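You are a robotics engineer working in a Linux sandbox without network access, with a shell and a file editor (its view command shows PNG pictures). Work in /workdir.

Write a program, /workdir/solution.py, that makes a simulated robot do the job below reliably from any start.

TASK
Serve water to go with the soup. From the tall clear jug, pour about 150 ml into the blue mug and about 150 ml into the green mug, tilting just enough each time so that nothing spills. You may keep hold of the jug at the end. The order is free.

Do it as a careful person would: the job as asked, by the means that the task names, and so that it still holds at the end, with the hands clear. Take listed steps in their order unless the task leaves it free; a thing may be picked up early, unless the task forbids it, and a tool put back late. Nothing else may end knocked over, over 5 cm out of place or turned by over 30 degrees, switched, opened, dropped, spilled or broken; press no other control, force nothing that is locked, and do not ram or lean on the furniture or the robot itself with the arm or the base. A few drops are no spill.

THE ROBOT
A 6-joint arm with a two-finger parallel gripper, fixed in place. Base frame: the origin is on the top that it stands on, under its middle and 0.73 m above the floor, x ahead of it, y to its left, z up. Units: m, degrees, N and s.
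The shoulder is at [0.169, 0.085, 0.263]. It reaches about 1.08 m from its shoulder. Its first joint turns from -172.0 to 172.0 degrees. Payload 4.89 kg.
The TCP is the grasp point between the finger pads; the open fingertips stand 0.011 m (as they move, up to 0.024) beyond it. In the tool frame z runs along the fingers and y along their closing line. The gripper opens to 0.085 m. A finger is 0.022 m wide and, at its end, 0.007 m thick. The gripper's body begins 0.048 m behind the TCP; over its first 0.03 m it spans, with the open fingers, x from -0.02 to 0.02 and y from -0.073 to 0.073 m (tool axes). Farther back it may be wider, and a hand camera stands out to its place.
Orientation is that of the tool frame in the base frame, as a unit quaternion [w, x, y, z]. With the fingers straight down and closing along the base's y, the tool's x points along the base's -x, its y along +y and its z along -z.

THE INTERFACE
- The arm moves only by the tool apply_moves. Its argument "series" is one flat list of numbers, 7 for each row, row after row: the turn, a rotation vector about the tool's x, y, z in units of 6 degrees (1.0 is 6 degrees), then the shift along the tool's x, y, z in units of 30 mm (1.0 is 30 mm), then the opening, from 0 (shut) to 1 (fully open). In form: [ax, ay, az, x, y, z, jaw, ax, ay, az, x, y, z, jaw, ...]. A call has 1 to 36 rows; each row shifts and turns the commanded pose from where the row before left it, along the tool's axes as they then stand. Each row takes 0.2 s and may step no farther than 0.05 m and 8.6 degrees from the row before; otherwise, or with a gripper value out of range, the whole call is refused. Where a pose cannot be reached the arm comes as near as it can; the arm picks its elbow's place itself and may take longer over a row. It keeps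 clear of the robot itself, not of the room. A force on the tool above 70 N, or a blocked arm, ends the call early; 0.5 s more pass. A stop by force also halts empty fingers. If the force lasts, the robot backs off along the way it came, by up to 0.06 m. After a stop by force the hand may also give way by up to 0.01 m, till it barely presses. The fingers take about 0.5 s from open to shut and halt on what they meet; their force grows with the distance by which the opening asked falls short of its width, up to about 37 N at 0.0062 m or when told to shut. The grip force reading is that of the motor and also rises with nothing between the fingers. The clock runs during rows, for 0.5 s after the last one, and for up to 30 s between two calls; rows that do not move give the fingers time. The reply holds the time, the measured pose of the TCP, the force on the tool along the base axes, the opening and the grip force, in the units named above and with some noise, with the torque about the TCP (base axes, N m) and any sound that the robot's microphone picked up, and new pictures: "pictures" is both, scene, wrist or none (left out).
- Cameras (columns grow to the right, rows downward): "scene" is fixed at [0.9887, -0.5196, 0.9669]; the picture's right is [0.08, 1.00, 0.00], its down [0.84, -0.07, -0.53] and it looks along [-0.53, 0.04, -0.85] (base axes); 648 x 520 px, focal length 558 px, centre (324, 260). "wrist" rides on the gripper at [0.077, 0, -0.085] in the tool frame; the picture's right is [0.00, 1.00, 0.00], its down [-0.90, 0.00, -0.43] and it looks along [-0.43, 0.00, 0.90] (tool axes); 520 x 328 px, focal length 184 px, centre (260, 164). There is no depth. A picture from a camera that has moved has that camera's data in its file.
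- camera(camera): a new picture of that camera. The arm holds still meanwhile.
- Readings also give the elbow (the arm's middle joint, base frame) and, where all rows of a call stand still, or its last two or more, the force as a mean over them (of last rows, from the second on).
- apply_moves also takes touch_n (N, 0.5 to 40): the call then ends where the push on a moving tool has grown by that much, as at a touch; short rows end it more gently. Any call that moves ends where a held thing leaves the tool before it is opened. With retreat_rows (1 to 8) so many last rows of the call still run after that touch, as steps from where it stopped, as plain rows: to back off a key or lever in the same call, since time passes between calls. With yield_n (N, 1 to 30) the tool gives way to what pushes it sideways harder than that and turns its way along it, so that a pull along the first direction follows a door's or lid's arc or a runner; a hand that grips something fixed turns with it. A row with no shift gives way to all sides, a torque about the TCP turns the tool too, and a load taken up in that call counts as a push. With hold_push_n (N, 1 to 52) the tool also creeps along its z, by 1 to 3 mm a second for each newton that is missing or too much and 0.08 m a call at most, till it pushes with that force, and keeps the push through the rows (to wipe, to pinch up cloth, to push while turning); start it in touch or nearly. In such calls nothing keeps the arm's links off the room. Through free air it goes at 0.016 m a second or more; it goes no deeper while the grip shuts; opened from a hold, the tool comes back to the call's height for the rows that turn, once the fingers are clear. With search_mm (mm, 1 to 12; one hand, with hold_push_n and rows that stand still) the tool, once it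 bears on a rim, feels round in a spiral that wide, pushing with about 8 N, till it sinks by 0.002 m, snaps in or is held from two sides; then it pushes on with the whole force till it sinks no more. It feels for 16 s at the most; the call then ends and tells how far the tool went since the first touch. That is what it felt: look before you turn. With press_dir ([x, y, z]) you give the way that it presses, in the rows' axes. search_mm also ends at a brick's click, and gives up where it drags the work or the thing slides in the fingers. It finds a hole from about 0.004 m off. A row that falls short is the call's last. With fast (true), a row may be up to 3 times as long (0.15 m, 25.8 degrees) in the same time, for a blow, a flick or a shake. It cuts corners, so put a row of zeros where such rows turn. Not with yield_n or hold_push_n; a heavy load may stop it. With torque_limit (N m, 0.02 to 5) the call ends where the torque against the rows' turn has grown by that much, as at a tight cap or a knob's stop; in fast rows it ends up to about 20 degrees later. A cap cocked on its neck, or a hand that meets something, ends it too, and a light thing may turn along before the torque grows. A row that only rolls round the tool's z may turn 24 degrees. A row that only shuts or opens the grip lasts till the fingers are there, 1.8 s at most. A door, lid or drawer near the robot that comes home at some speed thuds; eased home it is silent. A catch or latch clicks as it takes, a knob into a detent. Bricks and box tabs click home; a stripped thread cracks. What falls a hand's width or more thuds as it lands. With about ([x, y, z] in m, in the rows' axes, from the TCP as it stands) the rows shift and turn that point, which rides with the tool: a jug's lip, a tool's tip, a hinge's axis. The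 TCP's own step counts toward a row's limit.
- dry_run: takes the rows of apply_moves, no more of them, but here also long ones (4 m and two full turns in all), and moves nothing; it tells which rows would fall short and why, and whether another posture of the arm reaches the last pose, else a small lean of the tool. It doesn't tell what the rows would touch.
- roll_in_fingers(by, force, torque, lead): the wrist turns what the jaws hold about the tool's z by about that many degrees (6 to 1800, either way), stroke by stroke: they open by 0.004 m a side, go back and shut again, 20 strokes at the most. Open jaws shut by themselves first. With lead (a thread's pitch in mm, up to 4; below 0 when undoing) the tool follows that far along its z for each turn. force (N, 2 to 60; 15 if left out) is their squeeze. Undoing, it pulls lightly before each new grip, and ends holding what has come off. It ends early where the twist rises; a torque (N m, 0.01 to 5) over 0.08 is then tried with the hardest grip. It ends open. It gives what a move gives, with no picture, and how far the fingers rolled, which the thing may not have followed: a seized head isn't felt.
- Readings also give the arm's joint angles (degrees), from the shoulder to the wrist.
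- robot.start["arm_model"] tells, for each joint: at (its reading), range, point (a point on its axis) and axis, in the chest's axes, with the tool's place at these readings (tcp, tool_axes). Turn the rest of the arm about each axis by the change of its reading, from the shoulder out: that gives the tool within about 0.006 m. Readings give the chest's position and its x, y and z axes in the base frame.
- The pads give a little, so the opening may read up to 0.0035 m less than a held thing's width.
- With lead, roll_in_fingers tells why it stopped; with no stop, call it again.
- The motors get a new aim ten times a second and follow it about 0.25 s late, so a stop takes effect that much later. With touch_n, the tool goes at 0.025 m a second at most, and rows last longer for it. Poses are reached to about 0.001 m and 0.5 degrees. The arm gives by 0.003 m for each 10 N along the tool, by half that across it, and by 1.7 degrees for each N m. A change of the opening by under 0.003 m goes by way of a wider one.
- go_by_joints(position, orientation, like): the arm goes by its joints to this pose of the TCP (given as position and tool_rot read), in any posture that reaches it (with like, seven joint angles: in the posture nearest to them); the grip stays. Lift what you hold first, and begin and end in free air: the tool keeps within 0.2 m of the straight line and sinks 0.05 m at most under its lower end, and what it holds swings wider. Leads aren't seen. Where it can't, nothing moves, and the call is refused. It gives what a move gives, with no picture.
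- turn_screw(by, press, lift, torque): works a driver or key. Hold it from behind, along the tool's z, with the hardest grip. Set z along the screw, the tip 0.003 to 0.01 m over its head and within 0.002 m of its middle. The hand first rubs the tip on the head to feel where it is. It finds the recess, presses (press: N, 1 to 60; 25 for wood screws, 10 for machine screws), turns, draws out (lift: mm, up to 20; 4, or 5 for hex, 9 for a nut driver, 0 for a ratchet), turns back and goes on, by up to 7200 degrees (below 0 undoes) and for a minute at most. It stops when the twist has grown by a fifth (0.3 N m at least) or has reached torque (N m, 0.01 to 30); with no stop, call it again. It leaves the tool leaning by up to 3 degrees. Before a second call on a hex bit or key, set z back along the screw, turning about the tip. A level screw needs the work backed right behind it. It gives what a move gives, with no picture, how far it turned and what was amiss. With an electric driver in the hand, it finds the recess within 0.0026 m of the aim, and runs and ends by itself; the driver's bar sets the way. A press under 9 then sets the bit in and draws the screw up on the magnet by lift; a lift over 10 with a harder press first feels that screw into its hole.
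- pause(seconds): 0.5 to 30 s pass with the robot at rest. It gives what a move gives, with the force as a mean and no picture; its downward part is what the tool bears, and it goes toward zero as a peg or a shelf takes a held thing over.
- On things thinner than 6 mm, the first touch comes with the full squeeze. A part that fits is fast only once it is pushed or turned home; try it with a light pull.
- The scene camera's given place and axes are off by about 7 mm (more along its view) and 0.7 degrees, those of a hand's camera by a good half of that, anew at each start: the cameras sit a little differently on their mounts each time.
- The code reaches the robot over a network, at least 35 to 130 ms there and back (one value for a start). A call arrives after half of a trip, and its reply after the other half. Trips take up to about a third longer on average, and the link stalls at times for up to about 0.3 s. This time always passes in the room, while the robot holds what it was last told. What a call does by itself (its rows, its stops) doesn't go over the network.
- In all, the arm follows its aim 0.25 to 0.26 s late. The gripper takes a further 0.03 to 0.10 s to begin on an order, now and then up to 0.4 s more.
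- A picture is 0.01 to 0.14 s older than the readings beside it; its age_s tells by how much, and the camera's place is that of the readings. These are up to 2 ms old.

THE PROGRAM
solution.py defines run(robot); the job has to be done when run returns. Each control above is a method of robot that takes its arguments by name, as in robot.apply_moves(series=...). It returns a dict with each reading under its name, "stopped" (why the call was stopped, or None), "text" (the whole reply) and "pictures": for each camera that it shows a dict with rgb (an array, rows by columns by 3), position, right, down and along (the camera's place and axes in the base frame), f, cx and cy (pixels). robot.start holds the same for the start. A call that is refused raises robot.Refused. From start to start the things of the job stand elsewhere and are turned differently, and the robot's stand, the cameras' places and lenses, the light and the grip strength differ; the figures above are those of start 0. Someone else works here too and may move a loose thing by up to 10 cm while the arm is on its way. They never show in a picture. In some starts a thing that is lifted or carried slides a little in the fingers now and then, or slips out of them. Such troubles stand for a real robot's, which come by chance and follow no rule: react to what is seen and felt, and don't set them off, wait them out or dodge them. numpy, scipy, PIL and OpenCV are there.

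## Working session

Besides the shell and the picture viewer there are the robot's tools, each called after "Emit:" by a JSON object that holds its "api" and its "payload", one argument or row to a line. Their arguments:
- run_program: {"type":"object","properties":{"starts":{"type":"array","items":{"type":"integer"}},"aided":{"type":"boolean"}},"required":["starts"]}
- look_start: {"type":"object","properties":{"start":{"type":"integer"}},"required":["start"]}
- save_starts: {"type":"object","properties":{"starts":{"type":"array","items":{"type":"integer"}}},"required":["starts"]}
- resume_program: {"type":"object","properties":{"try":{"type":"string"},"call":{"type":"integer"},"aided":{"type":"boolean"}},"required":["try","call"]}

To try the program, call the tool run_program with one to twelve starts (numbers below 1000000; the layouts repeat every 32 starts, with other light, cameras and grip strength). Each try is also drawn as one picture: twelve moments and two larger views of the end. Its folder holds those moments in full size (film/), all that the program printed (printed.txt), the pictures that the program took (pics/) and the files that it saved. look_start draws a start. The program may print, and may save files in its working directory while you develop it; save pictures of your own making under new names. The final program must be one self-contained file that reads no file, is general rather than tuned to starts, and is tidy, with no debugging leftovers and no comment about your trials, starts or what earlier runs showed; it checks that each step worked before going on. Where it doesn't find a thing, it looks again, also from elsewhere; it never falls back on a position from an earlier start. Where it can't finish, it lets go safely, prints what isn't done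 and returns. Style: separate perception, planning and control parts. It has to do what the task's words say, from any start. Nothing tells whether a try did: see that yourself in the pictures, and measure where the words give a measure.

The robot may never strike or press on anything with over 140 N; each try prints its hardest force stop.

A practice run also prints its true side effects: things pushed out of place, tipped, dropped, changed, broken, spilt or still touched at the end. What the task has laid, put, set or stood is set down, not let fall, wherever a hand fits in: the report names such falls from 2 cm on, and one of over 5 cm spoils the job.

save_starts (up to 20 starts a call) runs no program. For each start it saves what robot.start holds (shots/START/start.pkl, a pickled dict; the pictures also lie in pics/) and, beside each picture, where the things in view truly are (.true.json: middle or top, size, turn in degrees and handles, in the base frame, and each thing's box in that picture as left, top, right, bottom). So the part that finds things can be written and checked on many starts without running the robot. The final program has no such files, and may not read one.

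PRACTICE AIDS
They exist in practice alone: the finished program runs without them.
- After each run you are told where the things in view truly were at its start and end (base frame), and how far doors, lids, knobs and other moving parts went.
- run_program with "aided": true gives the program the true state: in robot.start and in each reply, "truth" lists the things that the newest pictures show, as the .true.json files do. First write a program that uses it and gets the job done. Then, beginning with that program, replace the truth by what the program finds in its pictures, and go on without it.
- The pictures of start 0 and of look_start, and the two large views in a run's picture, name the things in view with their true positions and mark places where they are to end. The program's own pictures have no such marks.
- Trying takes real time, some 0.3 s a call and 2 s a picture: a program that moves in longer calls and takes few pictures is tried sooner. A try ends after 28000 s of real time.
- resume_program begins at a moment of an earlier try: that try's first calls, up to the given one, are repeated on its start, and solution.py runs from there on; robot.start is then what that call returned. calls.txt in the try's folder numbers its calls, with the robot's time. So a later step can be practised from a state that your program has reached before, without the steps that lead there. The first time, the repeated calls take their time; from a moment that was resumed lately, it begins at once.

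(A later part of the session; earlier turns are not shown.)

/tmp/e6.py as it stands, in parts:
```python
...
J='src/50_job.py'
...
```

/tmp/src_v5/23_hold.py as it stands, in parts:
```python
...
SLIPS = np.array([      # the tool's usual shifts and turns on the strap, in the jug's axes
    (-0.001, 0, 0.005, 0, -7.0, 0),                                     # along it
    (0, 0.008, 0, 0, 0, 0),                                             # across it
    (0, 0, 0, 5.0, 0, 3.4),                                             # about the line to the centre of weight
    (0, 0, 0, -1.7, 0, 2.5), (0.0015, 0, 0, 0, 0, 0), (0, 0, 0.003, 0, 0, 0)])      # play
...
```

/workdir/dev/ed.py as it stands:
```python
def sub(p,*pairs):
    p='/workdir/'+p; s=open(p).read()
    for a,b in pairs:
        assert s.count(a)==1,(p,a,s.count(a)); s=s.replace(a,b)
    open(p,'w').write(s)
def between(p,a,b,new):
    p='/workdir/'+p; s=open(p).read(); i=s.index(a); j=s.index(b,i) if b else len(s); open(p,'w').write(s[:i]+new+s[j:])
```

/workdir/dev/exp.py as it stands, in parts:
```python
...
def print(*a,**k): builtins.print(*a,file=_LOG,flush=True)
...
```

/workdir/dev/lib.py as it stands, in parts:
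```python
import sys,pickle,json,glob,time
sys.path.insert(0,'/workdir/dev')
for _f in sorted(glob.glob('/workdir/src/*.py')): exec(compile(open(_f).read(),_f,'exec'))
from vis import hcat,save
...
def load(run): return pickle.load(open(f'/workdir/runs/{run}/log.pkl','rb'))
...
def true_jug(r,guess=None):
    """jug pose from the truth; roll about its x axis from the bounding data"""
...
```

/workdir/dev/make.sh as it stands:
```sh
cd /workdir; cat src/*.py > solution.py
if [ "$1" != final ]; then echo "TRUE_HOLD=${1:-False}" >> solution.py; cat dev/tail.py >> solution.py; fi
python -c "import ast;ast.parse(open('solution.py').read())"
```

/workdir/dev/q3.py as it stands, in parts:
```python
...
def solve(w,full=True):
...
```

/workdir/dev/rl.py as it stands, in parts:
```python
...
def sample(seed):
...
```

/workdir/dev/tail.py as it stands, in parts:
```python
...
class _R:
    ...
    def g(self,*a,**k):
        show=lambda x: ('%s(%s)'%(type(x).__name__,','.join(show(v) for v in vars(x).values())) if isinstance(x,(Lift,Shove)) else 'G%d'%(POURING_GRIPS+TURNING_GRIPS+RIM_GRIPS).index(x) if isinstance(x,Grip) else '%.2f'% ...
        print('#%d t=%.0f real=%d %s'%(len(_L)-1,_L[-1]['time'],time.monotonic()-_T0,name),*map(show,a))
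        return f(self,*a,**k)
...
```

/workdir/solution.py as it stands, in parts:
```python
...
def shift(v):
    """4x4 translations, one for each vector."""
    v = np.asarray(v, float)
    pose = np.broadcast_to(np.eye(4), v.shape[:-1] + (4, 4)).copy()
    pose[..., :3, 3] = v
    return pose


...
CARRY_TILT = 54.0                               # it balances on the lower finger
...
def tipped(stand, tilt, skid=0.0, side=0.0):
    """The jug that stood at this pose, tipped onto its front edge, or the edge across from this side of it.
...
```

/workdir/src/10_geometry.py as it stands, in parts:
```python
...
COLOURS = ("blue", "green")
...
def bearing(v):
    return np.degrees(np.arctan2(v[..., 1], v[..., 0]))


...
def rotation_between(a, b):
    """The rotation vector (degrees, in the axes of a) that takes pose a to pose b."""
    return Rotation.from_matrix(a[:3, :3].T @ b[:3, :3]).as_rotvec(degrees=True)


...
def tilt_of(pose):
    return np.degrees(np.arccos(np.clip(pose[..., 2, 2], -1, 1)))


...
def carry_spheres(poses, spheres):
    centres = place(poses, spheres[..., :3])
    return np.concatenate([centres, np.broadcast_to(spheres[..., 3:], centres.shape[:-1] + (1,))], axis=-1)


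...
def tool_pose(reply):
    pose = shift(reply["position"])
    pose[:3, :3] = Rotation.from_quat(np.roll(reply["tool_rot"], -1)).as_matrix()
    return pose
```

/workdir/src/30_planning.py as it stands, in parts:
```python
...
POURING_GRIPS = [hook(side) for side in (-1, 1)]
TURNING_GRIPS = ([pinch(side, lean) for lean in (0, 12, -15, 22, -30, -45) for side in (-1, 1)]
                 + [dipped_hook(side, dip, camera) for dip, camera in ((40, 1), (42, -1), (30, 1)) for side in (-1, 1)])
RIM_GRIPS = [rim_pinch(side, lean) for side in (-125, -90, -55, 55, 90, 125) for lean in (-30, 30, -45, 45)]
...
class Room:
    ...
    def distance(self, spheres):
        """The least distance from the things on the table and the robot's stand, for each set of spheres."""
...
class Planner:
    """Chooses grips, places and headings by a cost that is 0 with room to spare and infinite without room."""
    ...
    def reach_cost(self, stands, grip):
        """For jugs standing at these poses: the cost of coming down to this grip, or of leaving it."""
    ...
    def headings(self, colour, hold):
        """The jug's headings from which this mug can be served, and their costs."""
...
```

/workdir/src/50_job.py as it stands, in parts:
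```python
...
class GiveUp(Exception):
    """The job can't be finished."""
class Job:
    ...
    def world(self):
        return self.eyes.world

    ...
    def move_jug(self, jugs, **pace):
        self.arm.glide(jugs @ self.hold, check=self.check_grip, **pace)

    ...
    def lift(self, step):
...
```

```bash
cd /workdir; bash dev/make.sh final; grep -c down /tmp/rl_a.txt; grep -h -E "FAIL|NONE|NOWAY|LOOP|Error" /tmp/rl_a.txt; for d in runs/043_*; do echo $d; grep -v -E "^#|stopped in row" $d/out.txt; grep -o "Lift.*" $d/out.txt; done
```

```text
326
243 D0.72 rel-157 edge 0.15 serve inf,inf -> pinch+0/+1 -60/0.00 D0.73 rel 139 => hookR-0 skid0.50 0.01/0.00 q5=-17(0.1) NOWAY 1s
250 D0.96 rel -41 edge 0.19 serve 0.0,0.0 FAIL 1s
runs/043_start1346
Starting again, as the handle has slid too far in the fingers.
Starting again, as the handle has slid too far in the fingers.
The blue mug has had 152 ml.
The green mug has had 146 ml.
Lift(G0,0.50)
Lift(G0,0.50)
Lift(G0,0.50)
runs/043_start2117
Starting again, as the handle has slid too far in the fingers.
The blue mug has had 144 ml.
The green mug has had 137 ml.
Lift(G0,0.75)
Lift(G0,0.50)
runs/043_start2356
The blue mug has had 155 ml.
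The green mug has had 150 ml.
Lift(G1,0.50)
runs/043_start2392
The blue mug has had 152 ml.
The green mug has had 146 ml.
Lift(G1,0.50)
runs/043_start3070
The blue mug has had 137 ml.
The green mug has had 138 ml.
Lift(G1,0.50)
runs/043_start3138
The blue mug has had 156 ml.
The green mug has had 145 ml.
Lift(G0,0.50)
runs/043_start4047
The blue mug has had 144 ml.
The green mug has had 165 ml.
Lift(G1,0.50)
runs/043_start4316
The blue mug has had 161 ml.
The green mug has had 142 ml.
Lift(G1,0.50)
```

```bash
cd /workdir; export OMP_NUM_THREADS=1; cat > dev/landing.py <<'E'
from lib import *
np.set_printoptions(suppress=True,precision=1,linewidth=200)
def slips(g,h): return np.linalg.solve(SLIPS.T,np.r_[h[:3,3]-g[:3,3],g[:3,:3]@rotation_between(g,h)])
for run in sorted(glob.glob(f'/workdir/runs/{sys.argv[1]}_*')):
    run=run.split('/')[-1]; L=load(run); print(run)
    ev=[(int(l.split()[0][1:]),l.split()[3]) for l in open(f'/workdir/runs/{run}/out.txt') if l[0]=='#']+[(len(L)-1,'end')]
    for (i,n),(j,_) in zip(ev,ev[1:]):
        if n=='lift': print('  lift sq%.0f'%L[i]['finger_force'],*['%.0f/%.0f'%(-r['contact_force'][2],np.hypot(*r['contact_force'][:2])) for r in L[i+1:i+5]])
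        if n in('trickle','fill','set_down'):
            r=[r for r in L[:i+1] if r.get('pictures') and any(t['name']=='water jug' for t in r['truth'])][-1]; J=true_jug(r)
            print('    ',n,'tilt %.0f sq%.0f'%(tilt_of(J),r['finger_force']),slips(r['grip'],np.linalg.inv(J)@tool_pose(r))[:3],end='\n' if n=='set_down' else '')
        if n=='stand_up': print('  land',*['%.0f/%.0f'%(-r.get('mean force',r['contact_force'])[2],np.hypot(*r.get('mean force',r['contact_force'])[:2])) for k,r in enumerate(L[i:j+1]) if k==0 or r['call']=='pause'])
    print('  sounds',[(i,l) for i,r in enumerate(L) for l in r['text'].split('\n') if any(w in l for w in('sound','heard','thud','click'))])
E
cd dev; python landing.py 043; cat ../runs/024_start2117/printed.txt; mkdir -p /tmp/old/dev && sed 's#/workdir/src#/tmp/src_v5#' lib.py > /tmp/old/dev/lib.py; cp q3.py rl.py vis.py /tmp/old/dev/; sed -i "s#sys.path.insert(0,'/workdir/dev')##" /tmp/old/dev/lib.py; cd /tmp/old/dev; python rl.py 243 250
```

```text
043_start1346
  lift sq21 11/3 11/1 -8/1 15/1
     fill tilt 36 sq21 [ 2.6 -0.9 -0.2]     set_down tilt 49 sq21 [ 3.3 -0.9 -0.9]
  land 11/1 11/1 11/1 8/1 1/1 -1/3 -0/4 4/2 4/2 4/3 2/4
  lift sq20 12/1 11/0 -5/1 14/0
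     fill tilt 39 sq21 [ 2.2 -0.2  0.2]     set_down tilt 53 sq20 [ 2.3 -0.1 -0. ]
  land 12/1 11/1 11/1 6/1 10/0 2/1 1/3 2/2 5/1 3/3 1/4
  lift sq21 9/1 12/1 12/0 14/1
     fill tilt 53 sq21 [ 0.1  0.  -0. ]     trickle tilt 52 sq21 [ 0.2 -0.2 -0.1]     fill tilt 51 sq20 [ 0.8 -0.3 -0.1]     trickle tilt 53 sq21 [ 1.1 -0.6 -0.1]     set_down tilt 57 sq20 [ 1.2 -0.4 -0.3]
  land 11/0 11/0 11/0 11/0 7/1 0/2 1/2 2/3 6/1 3/2 2/3 2/3 1/3
  sounds []
043_start2117
  land 3/3 6/1 -1/3
  lift sq23 11/1 9/0 -4/3 14/0
     fill tilt 39 sq23 [ 2.1  0.2 -0.1]     set_down tilt 51 sq23 [2.5 0.1 0. ]
  land 10/1 10/0 12/1 14/0 11/1 6/1 2/3 5/1 6/1 3/4 3/3 1/3
  lift sq23 9/2 9/1 6/1 14/1
     fill tilt 53 sq23 [ 0.2 -0.   0.1]     trickle tilt 53 sq23 [ 0.2 -0.1  0. ]     fill tilt 53 sq23 [ 0.2 -0.1  0.3]     trickle tilt 50 sq23 [ 0.9 -1.1 -0.9]     set_down tilt 55 sq23 [ 1.1 -1.  -0.3]
  land 12/1 11/0 11/0 11/0 5/1 1/3 1/2 3/3 4/2 3/2 3/3 4/2 0/3
  sounds []
043_start2356
  land 6/1 8/0 4/2 1/3
  lift sq43 10/1 9/1 11/1 14/0
     fill tilt 53 sq43 [ 0.1  0.2 -0.2]     trickle tilt 54 sq43 [ 0.2  0.3 -0.3]     fill tilt 53 sq43 [ 1.   1.  -0.3]     trickle tilt 55 sq43 [ 1.   1.  -0.2]     set_down tilt 55 sq42 [ 1.6  1.2 -0.1]
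  land 10/0 10/0 6/1 1/0 3/1 1/1 1/2 6/2 3/1 1/1
  sounds []
043_start2392
  land 6/1 8/1 -2/3
  lift sq27 9/2 9/2 5/2 14/0
     fill tilt 53 sq27 [ 0.1 -0.1 -0.2]     trickle tilt 53 sq26 [ 0.2 -0.1 -0.2]     fill tilt 52 sq27 [ 0.2 -0.1 -0.1]     trickle tilt 54 sq27 [ 0.2 -0.1 -0.3]     set_down tilt 54 sq26 [ 0.2 -0.2  0.1]
  land 11/2 11/0 11/0 6/0 5/1 2/2 3/1 6/0 3/2 3/3 3/3 -3/1 -0/0
  sounds []
043_start3070
  land 2/2 2/2 -2/4 -3/4 -1/2
  lift sq25 8/1 8/2 3/3 14/1
     fill tilt 52 sq25 [ 0.2 -0.2 -0. ]     trickle tilt 53 sq25 [ 0.2 -0.1 -0.1]     fill tilt 54 sq25 [ 0.3 -0.2 -0. ]     trickle tilt 54 sq24 [ 0.3 -0.2  0.1]     set_down tilt 54 sq24 [ 0.3 -0.1 -0.2]
  land 10/1 11/0 10/1 8/1 6/1 6/0 6/1 6/0 6/0 3/3 3/2 3/2 -1/2
  sounds []
043_start3138
  lift sq38 9/1 8/2 1/3 14/1
     fill tilt 52 sq38 [ 0.2  0.2 -0.2]     trickle tilt 52 sq38 [ 0.3  0.1 -0.1]     fill tilt 54 sq38 [ 0.3  0.1 -0.1]     trickle tilt 54 sq38 [ 0.4 -0.3 -0.3]     set_down tilt 54 sq38 [ 0.4 -0.7 -0.7]
  land 11/1 11/0 12/0 11/0 11/0 11/0 7/1 6/1 7/1 3/3 0/1
  sounds []
043_start4047
  land -1/2 0/2 -9/2 -6/3 -2/4
  lift sq32 8/1 10/2 11/2 15/1
     fill tilt 54 sq32 [0.1 0.1 0.2]     trickle tilt 52 sq33 [ 0.4  1.  -0.1]     fill tilt 55 sq33 [0.3 1.1 0. ]     trickle tilt 54 sq33 [0.4 1.  0.2]     set_down tilt 55 sq33 [0.4 0.9 0.4]
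  land 9/0 10/0 6/1 7/1 4/1 -0/2 5/0 2/2 2/2 3/1 0/3
  sounds []
043_start4316
  land 3/2 6/2 -1/3
  lift sq42 8/2 8/2 1/4 14/1
     fill tilt 52 sq42 [0.3 0.5 0.2]     trickle tilt 51 sq37 [0.4 1.7 0.5]     fill tilt 55 sq35 [0.7 2.7 0.3]     trickle tilt 54 sq35 [0.7 2.7 0.3]     set_down tilt 54 sq36 [1.  3.1 0.5]
  land 10/1 8/0 2/0 -3/1 1/1 -1/2 0/2 1/2 -0/2
  sounds []
The blue mug has had 160 ml.
The green mug has had 141 ml.
243 D0.72 rel-157 edge 0.15 serve inf,inf -> pinch+0/+1 -60/0.00 D0.73 rel 139 => hookR-0 skid0.50 0.01/0.00 q5=-17(0.1) NOWAY 1s
250 D0.96 rel -41 edge 0.19 serve 0.0,0.0 FAIL 0s
```

```bash
cd /workdir && cat > /tmp/e11.py <<'E'
import sys; sys.path.insert(0,'/workdir/dev')
from ed import *
between('src/50_job.py','    def lift(self, step):','        self.aloft = True\n','''    def lift(self, step):
        """Tips the jug to its balance, taking the weight off its edge so that this doesn't jam, and raises it."""
        stand = self.world.jug
        for tilts in np.linspace((0, 1, 2), (1, 2, 3), 5).T * CARRY_TILT / 3:
            relief = np.interp(tilts, (30, CARRY_TILT), (0, 0.006))
            self.move_jug(shift(relief[:, None] * Z) @ tipped(stand, tilts, step.skid), speed=0.04, spin=9.0)
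''')
E
python /tmp/e11.py; bash dev/make.sh False; cat >> solution.py <<'E'
def _stop(self,colour):
    print('#%d t=0 real=0 fill'%(len(_L)-1)); raise GiveUp('test')
Job.fill=_stop
E
```

```text
(no output)
```

Emit:
{"api": "run_program", "payload": {
  "starts": [4047,1346,4316,3138,2117,3070],
  "aided": true
}}

```text
start 4047: the program ran to its end; ended at 223 s after 113 calls; force stops 0; side effects: none; picture: runs/044_start4047/film.png
truly, at the start (base frame, m): water jug middle [0.552, -0.555, 0.105], turned -113.0 degrees; mug middle [0.398, -0.673, 0.048], turned -168.0 degrees; mug middle [0.321, -0.36, 0.048], turned 112.0 degrees
truly, at the end (base frame, m): water jug middle [0.52, -0.525, 0.105], turned 179.0 degrees; mug middle [0.398, -0.673, 0.048], turned -168.0 degrees; mug middle [0.321, -0.36, 0.048], turned 112.0 degrees; soup bowl middle [0.23, -0.575, 0.028], turned 135.0 degrees; soup spoon middle [0.21, -0.557, 0.038], turned 132.0 degrees
0 0

start 1346: the program ran to its end; ended at 160 s after 78 calls; force stops 0; side effects: none; picture: runs/044_start1346/film.png
truly, at the start (base frame, m): water jug middle [0.641, -0.669, 0.105], turned 50.0 degrees; mug middle [0.311, -0.444, 0.048], turned -54.0 degrees; mug middle [0.18, -0.273, 0.048], turned -25.0 degrees
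truly, at the end (base frame, m): water jug middle [0.661, -0.619, 0.105], turned 46.0 degrees; mug middle [0.311, -0.444, 0.048], turned -54.0 degrees; mug middle [0.18, -0.273, 0.048], turned -25.0 degrees
0 0

start 4316: the program ran to its end; ended at 207 s after 99 calls; force stops 0; side effects: none; picture: runs/044_start4316/film.png
truly, at the start (base frame, m): water jug middle [0.64, -0.494, 0.105], turned -59.0 degrees; mug middle [0.505, -0.638, 0.048], turned 124.0 degrees; mug middle [0.282, -0.239, 0.048], turned 57.0 degrees
truly, at the end (base frame, m): water jug middle [0.571, -0.516, 0.105], turned -136.0 degrees; mug middle [0.505, -0.638, 0.048], turned 124.0 degrees; mug middle [0.282, -0.239, 0.048], turned 57.0 degrees; tumbler middle [0.424, -0.778, 0.046], turned 135.0 degrees
0 0

start 3138: the program ran to its end; ended at 160 s after 76 calls; force stops 0; side effects: none; picture: runs/044_start3138/film.png
truly, at the start (base frame, m): water jug middle [0.641, -0.669, 0.105], turned 50.0 degrees; mug middle [0.311, -0.444, 0.048], turned -54.0 degrees; mug middle [0.18, -0.273, 0.048], turned -25.0 degrees
truly, at the end (base frame, m): water jug middle [0.669, -0.626, 0.105], turned 47.0 degrees; mug middle [0.311, -0.444, 0.048], turned -54.0 degrees; mug middle [0.18, -0.273, 0.048], turned -25.0 degrees
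0 0

start 2117: the program ran to its end; ended at 209 s after 97 calls; force stops 0; side effects: none; picture: runs/044_start2117/film.png
truly, at the start (base frame, m): water jug middle [0.719, -0.636, 0.105], turned 121.0 degrees; mug middle [0.414, -0.479, 0.048], turned -31.0 degrees; mug middle [0.24, -0.159, 0.048], turned -130.0 degrees
truly, at the end (base frame, m): water jug middle [0.645, -0.536, 0.105], turned 61.0 degrees; mug middle [0.414, -0.479, 0.048], turned -31.0 degrees; mug middle [0.24, -0.159, 0.048], turned -130.0 degrees
0 0

start 3070: the program ran to its end; ended at 220 s after 105 calls; force stops 0; side effects: none; picture: runs/044_start3070/film.png
truly, at the start (base frame, m): water jug middle [0.704, -0.749, 0.105], turned -129.0 degrees; mug middle [0.475, -0.666, 0.048], turned -142.0 degrees; mug middle [0.209, -0.305, 0.048], turned 156.0 degrees
truly, at the end (base frame, m): water jug middle [0.627, -0.646, 0.105], turned 180.0 degrees; mug middle [0.475, -0.666, 0.048], turned -142.0 degrees; mug middle [0.209, -0.305, 0.048], turned 156.0 degrees; tumbler middle [0.46, -0.813, 0.046], turned 135.0 degrees; tumbler middle [0.58, -0.863, 0.046], turned 135.0 degrees
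0 0
```

```bash
cd /workdir; export OMP_NUM_THREADS=1; bash dev/make.sh final; cd dev; python landing.py 044 | grep -v "sounds \[\]"; cat > /tmp/f1.py <<'E'
import sys; sys.path.insert(0,'/workdir/dev')
from rl import *
for s in (243,250):
    w=sample(s); P=Planner(arm,w); print(s,w.jug[:2,3].round(2),bearing(w.jug[:3,0]).round(),{k:v[:2].round(2) for k,v in w.mugs.items()},[t[:2].round(2) for t in w.tumblers],[(c,[len(P.headings(c,g.pose)[0]) for g in POURING_GRIPS]) for c in COLOURS], P.room.distance(carry_spheres(w.jug,P.HULL)), sum(P.reach_cost(w.jug,g)<np.inf for g in TURNING_GRIPS+RIM_GRIPS))
E
python /tmp/f1.py
```

```text
044_start1346
  lift sq21 9/1 13/2 14/0 14/1
     fill tilt 53 sq21 [ 0.2 -0.3 -0.3]     set_down tilt 53 sq21 [ 0.2 -0.3 -0.3]
  land 10/1 14/0 14/0 11/1 8/1 3/2 3/3 4/3 6/1 5/2 -2/1 -0/1
044_start2117
  land 5/1 6/1 1/4
  lift sq23 10/1 8/2 14/1 14/1
     fill tilt 52 sq23 [ 0.3 -0.1  0.2]     set_down tilt 52 sq23 [ 0.3 -0.1  0.2]
  land 10/0 11/1 10/1 6/1 6/1 3/1 3/1 2/3 2/3 1/1
044_start3070
  land 0/1 2/2 -4/5 -2/5 -1/3
  lift sq26 11/2 14/1 14/1 14/1
     fill tilt 52 sq25 [ 0.3  0.3 -0. ]     set_down tilt 52 sq25 [ 0.3  0.3 -0. ]
  land 9/0 10/0 9/1 5/1 1/2 3/2 3/3 3/3 5/1 3/2 1/4
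044_start3138
  lift sq38 11/1 11/1 12/1 14/1
     fill tilt 41 sq38 [ 1.9 -0.6 -0.2]     set_down tilt 41 sq38 [ 1.9 -0.6 -0.2]
  land 11/1 10/1 11/1 8/1 10/0 11/1 7/1 6/0 7/1 3/2 2/2
044_start4047
  land 4/2 9/1 3/3 3/3 0/3
  lift sq33 11/1 13/0 15/0 14/1
     fill tilt 52 sq33 [0.3 0.6 0.1]     set_down tilt 52 sq33 [0.3 0.6 0.1]
  land 10/1 14/0 12/0 9/0 6/1 6/1 9/1 9/2 5/3 4/3 4/3 2/4 2/4 -3/2 -1/1
044_start4316
  land 5/1 6/1 -1/3
  lift sq42 6/2 9/1 14/0 14/1
     fill tilt 54 sq42 [-0.   0.7  0.3]     set_down tilt 54 sq42 [-0.   0.7  0.3]
  land 10/0 11/1 11/0 6/0 1/2 1/2 4/1 2/2 3/2 2/2
243 [ 0.56 -0.52] 157.0 {'blue': array([ 0.47, -0.69]), 'green': array([ 0.2 , -0.29])} [array([ 0.46, -0.81]), array([ 0.58, -0.86])] [('blue', [12, 0]), ('green', [0, 13])] 0.0977280200588999 34
250 [ 0.62 -0.79] -95.0 {'blue': array([ 0.47, -0.53]), 'green': array([ 0.33, -0.31])} [array([ 0.46, -0.89]), array([ 0.58, -0.94])] [('blue', [11, 4]), ('green', [10, 16])] 0.010251822246630897 5
```

```bash
cd /workdir/dev; export OMP_NUM_THREADS=1; cat > /tmp/f2.py <<'E'
import sys; sys.path.insert(0,'/workdir/dev')
from lib import *
np.set_printoptions(suppress=True,precision=2,linewidth=200)
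for run in ('044_start3138','043_start3138','043_start1346','044_start1346','043_start2117','044_start2117'):
    L=load(run); i=[int(l.split()[0][1:]) for l in open(f'/workdir/runs/{run}/out.txt') if ' lift ' in l][0]; print(run)
    r=[r for r in L[:i+1] if r.get('pictures') and any(t['name']=='water jug' for t in r['truth'])][-1]; J=true_jug(r); R=J[:3,:3]
    print('  grip err',(np.linalg.inv(J)@tool_pose(L[i]))[:3,3]*1000)
    for r in L[i:i+7]:
        print('  ',r['time'],(tool_pose(r)[:3,3]-J[:3,3])@R*1000,np.array(r['contact_force'])@R,np.array(r['wrist_torque'])@R,r['finger_gap'],r['finger_force'],r['joint angles'][-1])
E
python /tmp/f2.py
```

```text
044_start3138
  grip err [105.42   3.33 141.72]
   79.9 [105.42   3.33 141.72] [-0.61 -0.52  0.  ] [-0.03 -0.48 -0.03] 0.0153 38.2 0.8
   83.9 [ 80.2    3.87 182.97] [ -0.76  -0.38 -11.4 ] [-0.02 -0.53  0.02] 0.0153 38.0 19.0
   87.9 [ 48.72   3.7  206.12] [  0.79   0.27 -10.7 ] [ 0.06 -0.47 -0.02] 0.0164 38.0 36.9
   91.9 [ 16.42   6.   215.08] [ -0.71  -0.6  -12.1 ] [-0.02 -0.18 -0.03] 0.0158 38.0 54.1
   95.9 [ 17.31   4.89 333.88] [  0.36  -0.48 -13.5 ] [ 0.05 -0.34 -0.01] 0.0158 37.6 54.1
   97.5 [ 17.24   4.96 333.78] [ -0.29  -0.63 -13.2 ] [ 0.06 -0.35 -0.02] 0.0158 37.5 54.1
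   98.4 [ 17.24   4.96 333.78] [  0.91  -0.66 -13.8 ] [ 0.03 -0.3  -0.01] 0.0158 38.2 54.1
043_start3138
  grip err [104.77   4.09 141.52]
   84.3 [104.77   4.09 141.52] [-1.33  0.18 -0.1 ] [ 0.02 -0.39  0.  ] 0.0154 37.6 0.6
   88.3 [ 80.     4.09 181.27] [-0.49  0.24 -9.1 ] [ 0.04 -0.39 -0.01] 0.0148 38.3 18.3
   92.3 [ 48.45   4.79 204.62] [-1.64  1.76 -8.1 ] [ 0.24 -0.02 -0.01] 0.0148 37.7 35.7
   96.3 [ 15.93   6.1  209.98] [-2.87 -1.25 -1.09] [ 0.05  0.23 -0.02] 0.0153 37.5 53.3
   101.2 [ 16.75   4.94 335.08] [  0.17  -1.03 -13.8 ] [ 0.06 -0.1  -0.01] 0.0151 37.5 53.8
   102.8 [ 16.75   4.94 334.88] [  0.34  -0.76 -13.4 ] [ 0.05 -0.13  0.01] 0.0151 37.5 53.8
   103.8 [ 16.75   4.94 334.88] [  0.24  -1.11 -14.5 ] [ 0.04 -0.11  0.04] 0.0151 38.0 53.8
043_start1346
  grip err [104.88   1.95 141.73]
   81.5 [104.88   1.95 141.73] [-2.48  0.92  0.2 ] [ 0.01 -0.28 -0.04] 0.0151 20.7 0.5
   85.5 [ 80.73   2.62 181.77] [ -2.43  -0.88 -10.89] [ 0.03 -0.47  0.01] 0.0148 21.0 18.1
   89.5 [ 49.32   2.51 204.72] [ -1.09  -0.14 -10.7 ] [ 0.   -0.3  -0.01] 0.0161 20.2 36.4
   93.5 [ 16.95   2.9  215.38] [-0.54  0.2   8.  ] [ 0.07  0.04 -0.  ] 0.0153 20.9 53.8
   97.6 [ 17.61   3.44 334.38] [  0.42   0.23 -15.1 ] [-0.02 -0.3  -0.03] 0.016 20.7 54.0
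   99.2 [ 17.54   3.38 334.48] [  0.06   0.19 -14.2 ] [-0.03 -0.32 -0.01] 0.016 21.1 54.0
   100.2 [ 17.54   3.38 334.48] [ -0.31   0.   -15.2 ] [-0.02 -0.35  0.01] 0.016 21.0 54.0
044_start1346
  grip err [105.92   0.87 141.63]
   80.8 [105.92   0.87 141.63] [-2.81 -0.54 -0.09] [ 0.05 -0.25  0.06] 0.0147 20.6 0.7
   84.8 [ 81.93   1.66 181.97] [-0.77 -0.52 -8.7 ] [ 0.02 -0.3   0.01] 0.0147 20.5 18.7
   88.7 [ 50.77   1.9  206.02] [ -1.13   1.14 -13.  ] [ 0.02 -0.51 -0.01] 0.0147 21.0 36.3
   93.4 [ 17.5    2.71 215.58] [ -0.1   -0.08 -13.6 ] [ 0.02 -0.1  -0.01] 0.0147 21.0 54.1
   97.4 [ 18.24   4.1  334.38] [  0.91   0.12 -14.1 ] [-0.01 -0.11 -0.05] 0.0147 20.8 54.1
   99.0 [ 18.3    4.02 334.38] [ -0.59   0.81 -13.7 ] [-0.01 -0.08 -0.01] 0.0147 21.2 54.1
   99.9 [ 18.24   4.1  334.38] [  0.31  -0.26 -13.7 ] [-0.01 -0.07 -0.01] 0.0147 21.2 54.1
043_start2117
  grip err [104.48   4.75 141.3 ]
   130.2 [104.48   4.75 141.3 ] [-1.01  0.95 -0.3 ] [ 0.01 -0.37 -0.04] 0.015 23.1 0.7
   134.3 [ 92.96   4.23 180.4 ] [  0.56   1.1  -10.6 ] [ 0.12 -0.61 -0.02] 0.017 22.7 17.3
   138.3 [ 77.79   4.74 203.8 ] [ 0.19  0.36 -9.1 ] [ 0.02 -0.35  0.01] 0.0167 22.7 35.7
   142.4 [ 61.03   4.59 211.4 ] [-2.75  0.53  3.7 ] [-0.02  0.53 -0.05] 0.0166 23.1 53.2
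   146.6 [ 62.73   4.05 334.3 ] [ -0.39   0.08 -14.3 ] [ 0.04 -0.35  0.03] 0.0153 22.6 54.1
   148.2 [ 62.64   4.07 334.1 ] [ -0.01   0.41 -14.  ] [ 0.07 -0.35 -0.02] 0.0153 22.5 54.2
   149.3 [ 62.64   4.07 334.1 ] [ -0.55  -0.19 -14.7 ] [ 0.1  -0.38  0.  ] 0.0153 22.9 54.2
044_start2117
  grip err [104.56   2.38 142.2 ]
   129.2 [104.56   2.38 142.2 ] [-0.18  1.06  0.6 ] [ 0.04 -0.34  0.06] 0.0157 23.1 2.1
   133.3 [ 92.67   2.27 180.83] [-0.56  0.84 -9.9 ] [-0.01 -0.43  0.02] 0.0151 23.2 19.8
   137.3 [ 77.55   2.54 205.27] [ 1.76 -0.27 -8.4 ] [-0.03 -0.39  0.01] 0.0151 22.5 37.5
   141.4 [ 60.82   2.15 215.71] [ -0.75   0.47 -14.4 ] [-0.02 -0.1   0.04] 0.0151 22.0 55.1
   145.4 [ 62.18   2.74 334.21] [  0.52   0.2  -14.  ] [ 0.05 -0.1  -0.01] 0.0148 22.6 55.6
   147.1 [ 62.18   2.74 334.01] [ -1.3   -0.64 -14.5 ] [ 0.05 -0.11  0.04] 0.0148 22.6 55.7
   148.1 [ 62.18   2.74 334.01] [  0.09   0.6  -14.2 ] [ 0.03 -0.12 -0.02] 0.0148 22.7 55.7
```

```bash
cd /workdir && bash dev/make.sh final && cp solution.py /tmp/final_v6.py && md5sum solution.py /tmp/final_v5.py && wc solution.py && awk 'length>120' solution.py | wc -l && grep -n -i -E "open\(|pickle|truth|aided|\.json|\.pkl|start [0-9]|trial|debug" solution.py | head -20; python -c "import ast;ast.parse(open('solution.py').read())"; python -m pyflakes solution.py 2>/dev/null | head; ls runs | tail -5
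```

```text
74a689d684386aae677b90ac32d4a4a0  solution.py
9cf3608e311eab19c5a50d86fad7a013  /tmp/final_v5.py
 1760 10261 86442 solution.py
0
453:        trial = stated @ mounts(v)[camera]
456:            way, eye = np.einsum("nij,nj->ni", trial[k, :3, :3], ray), trial[k, :3, 3]
044_start2117
044_start3070
044_start3138
044_start4047
044_start4316
```

```bash
cd /workdir && diff /tmp/final_v5.py solution.py
```

```text
5,6c5,7
< is carried tilted, where it nearly balances in that grip.  A jug whose handle can't be reached that
< way is first turned on the table.  The amount poured is weighed at the wrist.
---
> is carried at the tilt at which it balances on that finger, so that it neither falls nor swings if the
> grip gives.  A jug whose handle can't be reached that way is first turned on the table.  The amount
> poured is weighed at the wrist.
858,859c859
< LANDING_TILT = 34.0                             # it leaves and meets the table
< CARRY_TILT = 44.0                               # it nearly balances in the hand
---
> CARRY_TILT = 54.0                               # it balances on the lower finger
916,920c916
<     share = np.asarray(share, float)
<     tilt = np.interp(share, (0, 0.6), (LANDING_TILT, CARRY_TILT))
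<     handle = place(tipped(np.eye(4), LANDING_TILT, skid), HOOK_POINT[None])[0]
<     rise = place(tipped(np.eye(4), tilt), HOOK_POINT[None])[..., 0, 2] + share * CARRY_HEIGHT
<     return stand @ shift(handle[0] * X + rise[..., None] * Z) @ turn(Y, -tilt) @ shift(-HOOK_POINT)
---
>     return shift(np.asarray(share, float)[..., None] * CARRY_HEIGHT * Z) @ tipped(stand, CARRY_TILT, skid)
1043c1039
<     """The jug is taken up for pouring."""
---
>     """The jug is tipped on its front edge until it balances, and taken up for pouring."""
1060c1056
<     SKIDS = (0.5, 1.0, 0.0)
---
>     SKIDS = (0.5, 0.25, 0.75, 0.0, 1.0)     # the best first
1152c1148
<         jugs = np.concatenate([tipped(stands, np.array([0.25, 0.6]) * LANDING_TILT, skid),
---
>         jugs = np.concatenate([tipped(stands, np.array([0.15, 0.4, 0.7]) * CARRY_TILT, skid),
1209c1205
<             tools = pouring_tools(mug, yaws[:, None], np.array([CARRY_TILT, 54, 64, 72, 82, 92]), hold)
---
>             tools = pouring_tools(mug, yaws[:, None], np.array([CARRY_TILT, 59, 64, 72, 82, 92]), hold)
1256c1252,1253
<             ok = reach[lift.grip] < np.inf
---
>             extra = 0.05 * self.SKIDS.index(lift.skid) + 0.6 * self.serving_cost(lift.grip, colours)
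>             ok = 2 * reach[lift.grip] + extra < costs.min(axis=0)
1258c1255
<             costs[k, ok] = 2 * worst + 0.1 * self.SKIDS.index(lift.skid) + 0.6 * self.serving_cost(lift.grip, colours)
---
>             costs[k, ok] = 2 * worst + extra
1582a1580
>         """Tips the jug to its balance, taking the weight off its edge so that this doesn't jam, and raises it."""
1584,1585c1582,1584
<         for tilts in np.linspace((0, LANDING_TILT / 2), (LANDING_TILT / 2, LANDING_TILT), 5).T:
<             self.move_jug(tipped(stand, tilts, step.skid), speed=0.04, spin=9.0)
---
>         for tilts in np.linspace((0, 1, 2), (1, 2, 3), 5).T * CARRY_TILT / 3:
>             relief = np.interp(tilts, (30, CARRY_TILT), (0, 0.006))
>             self.move_jug(shift(relief[:, None] * Z) @ tipped(stand, tilts, step.skid), speed=0.04, spin=9.0)
1587c1586
<         self.move_jug(raised(stand, np.linspace(0, 1, 11), step.skid), speed=0.06, spin=9.0)
---
>         self.move_jug(raised(stand, 1.0, step.skid), speed=0.06)
1616c1615
<         self.move_jug(raised(stand, np.linspace(1, 0.3, 7)), speed=0.05, spin=9.0)
---
>         self.move_jug(raised(stand, (1.0, 0.3)), speed=0.05, spin=9.0)
1619c1618
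<         if arm.feel(shift(-0.025 * Z) @ tipped(stand, LANDING_TILT) @ self.hold, push=4.0, step=0.002):
---
>         if arm.feel(raised(stand, -0.2) @ self.hold, push=4.0, step=0.0015):
```

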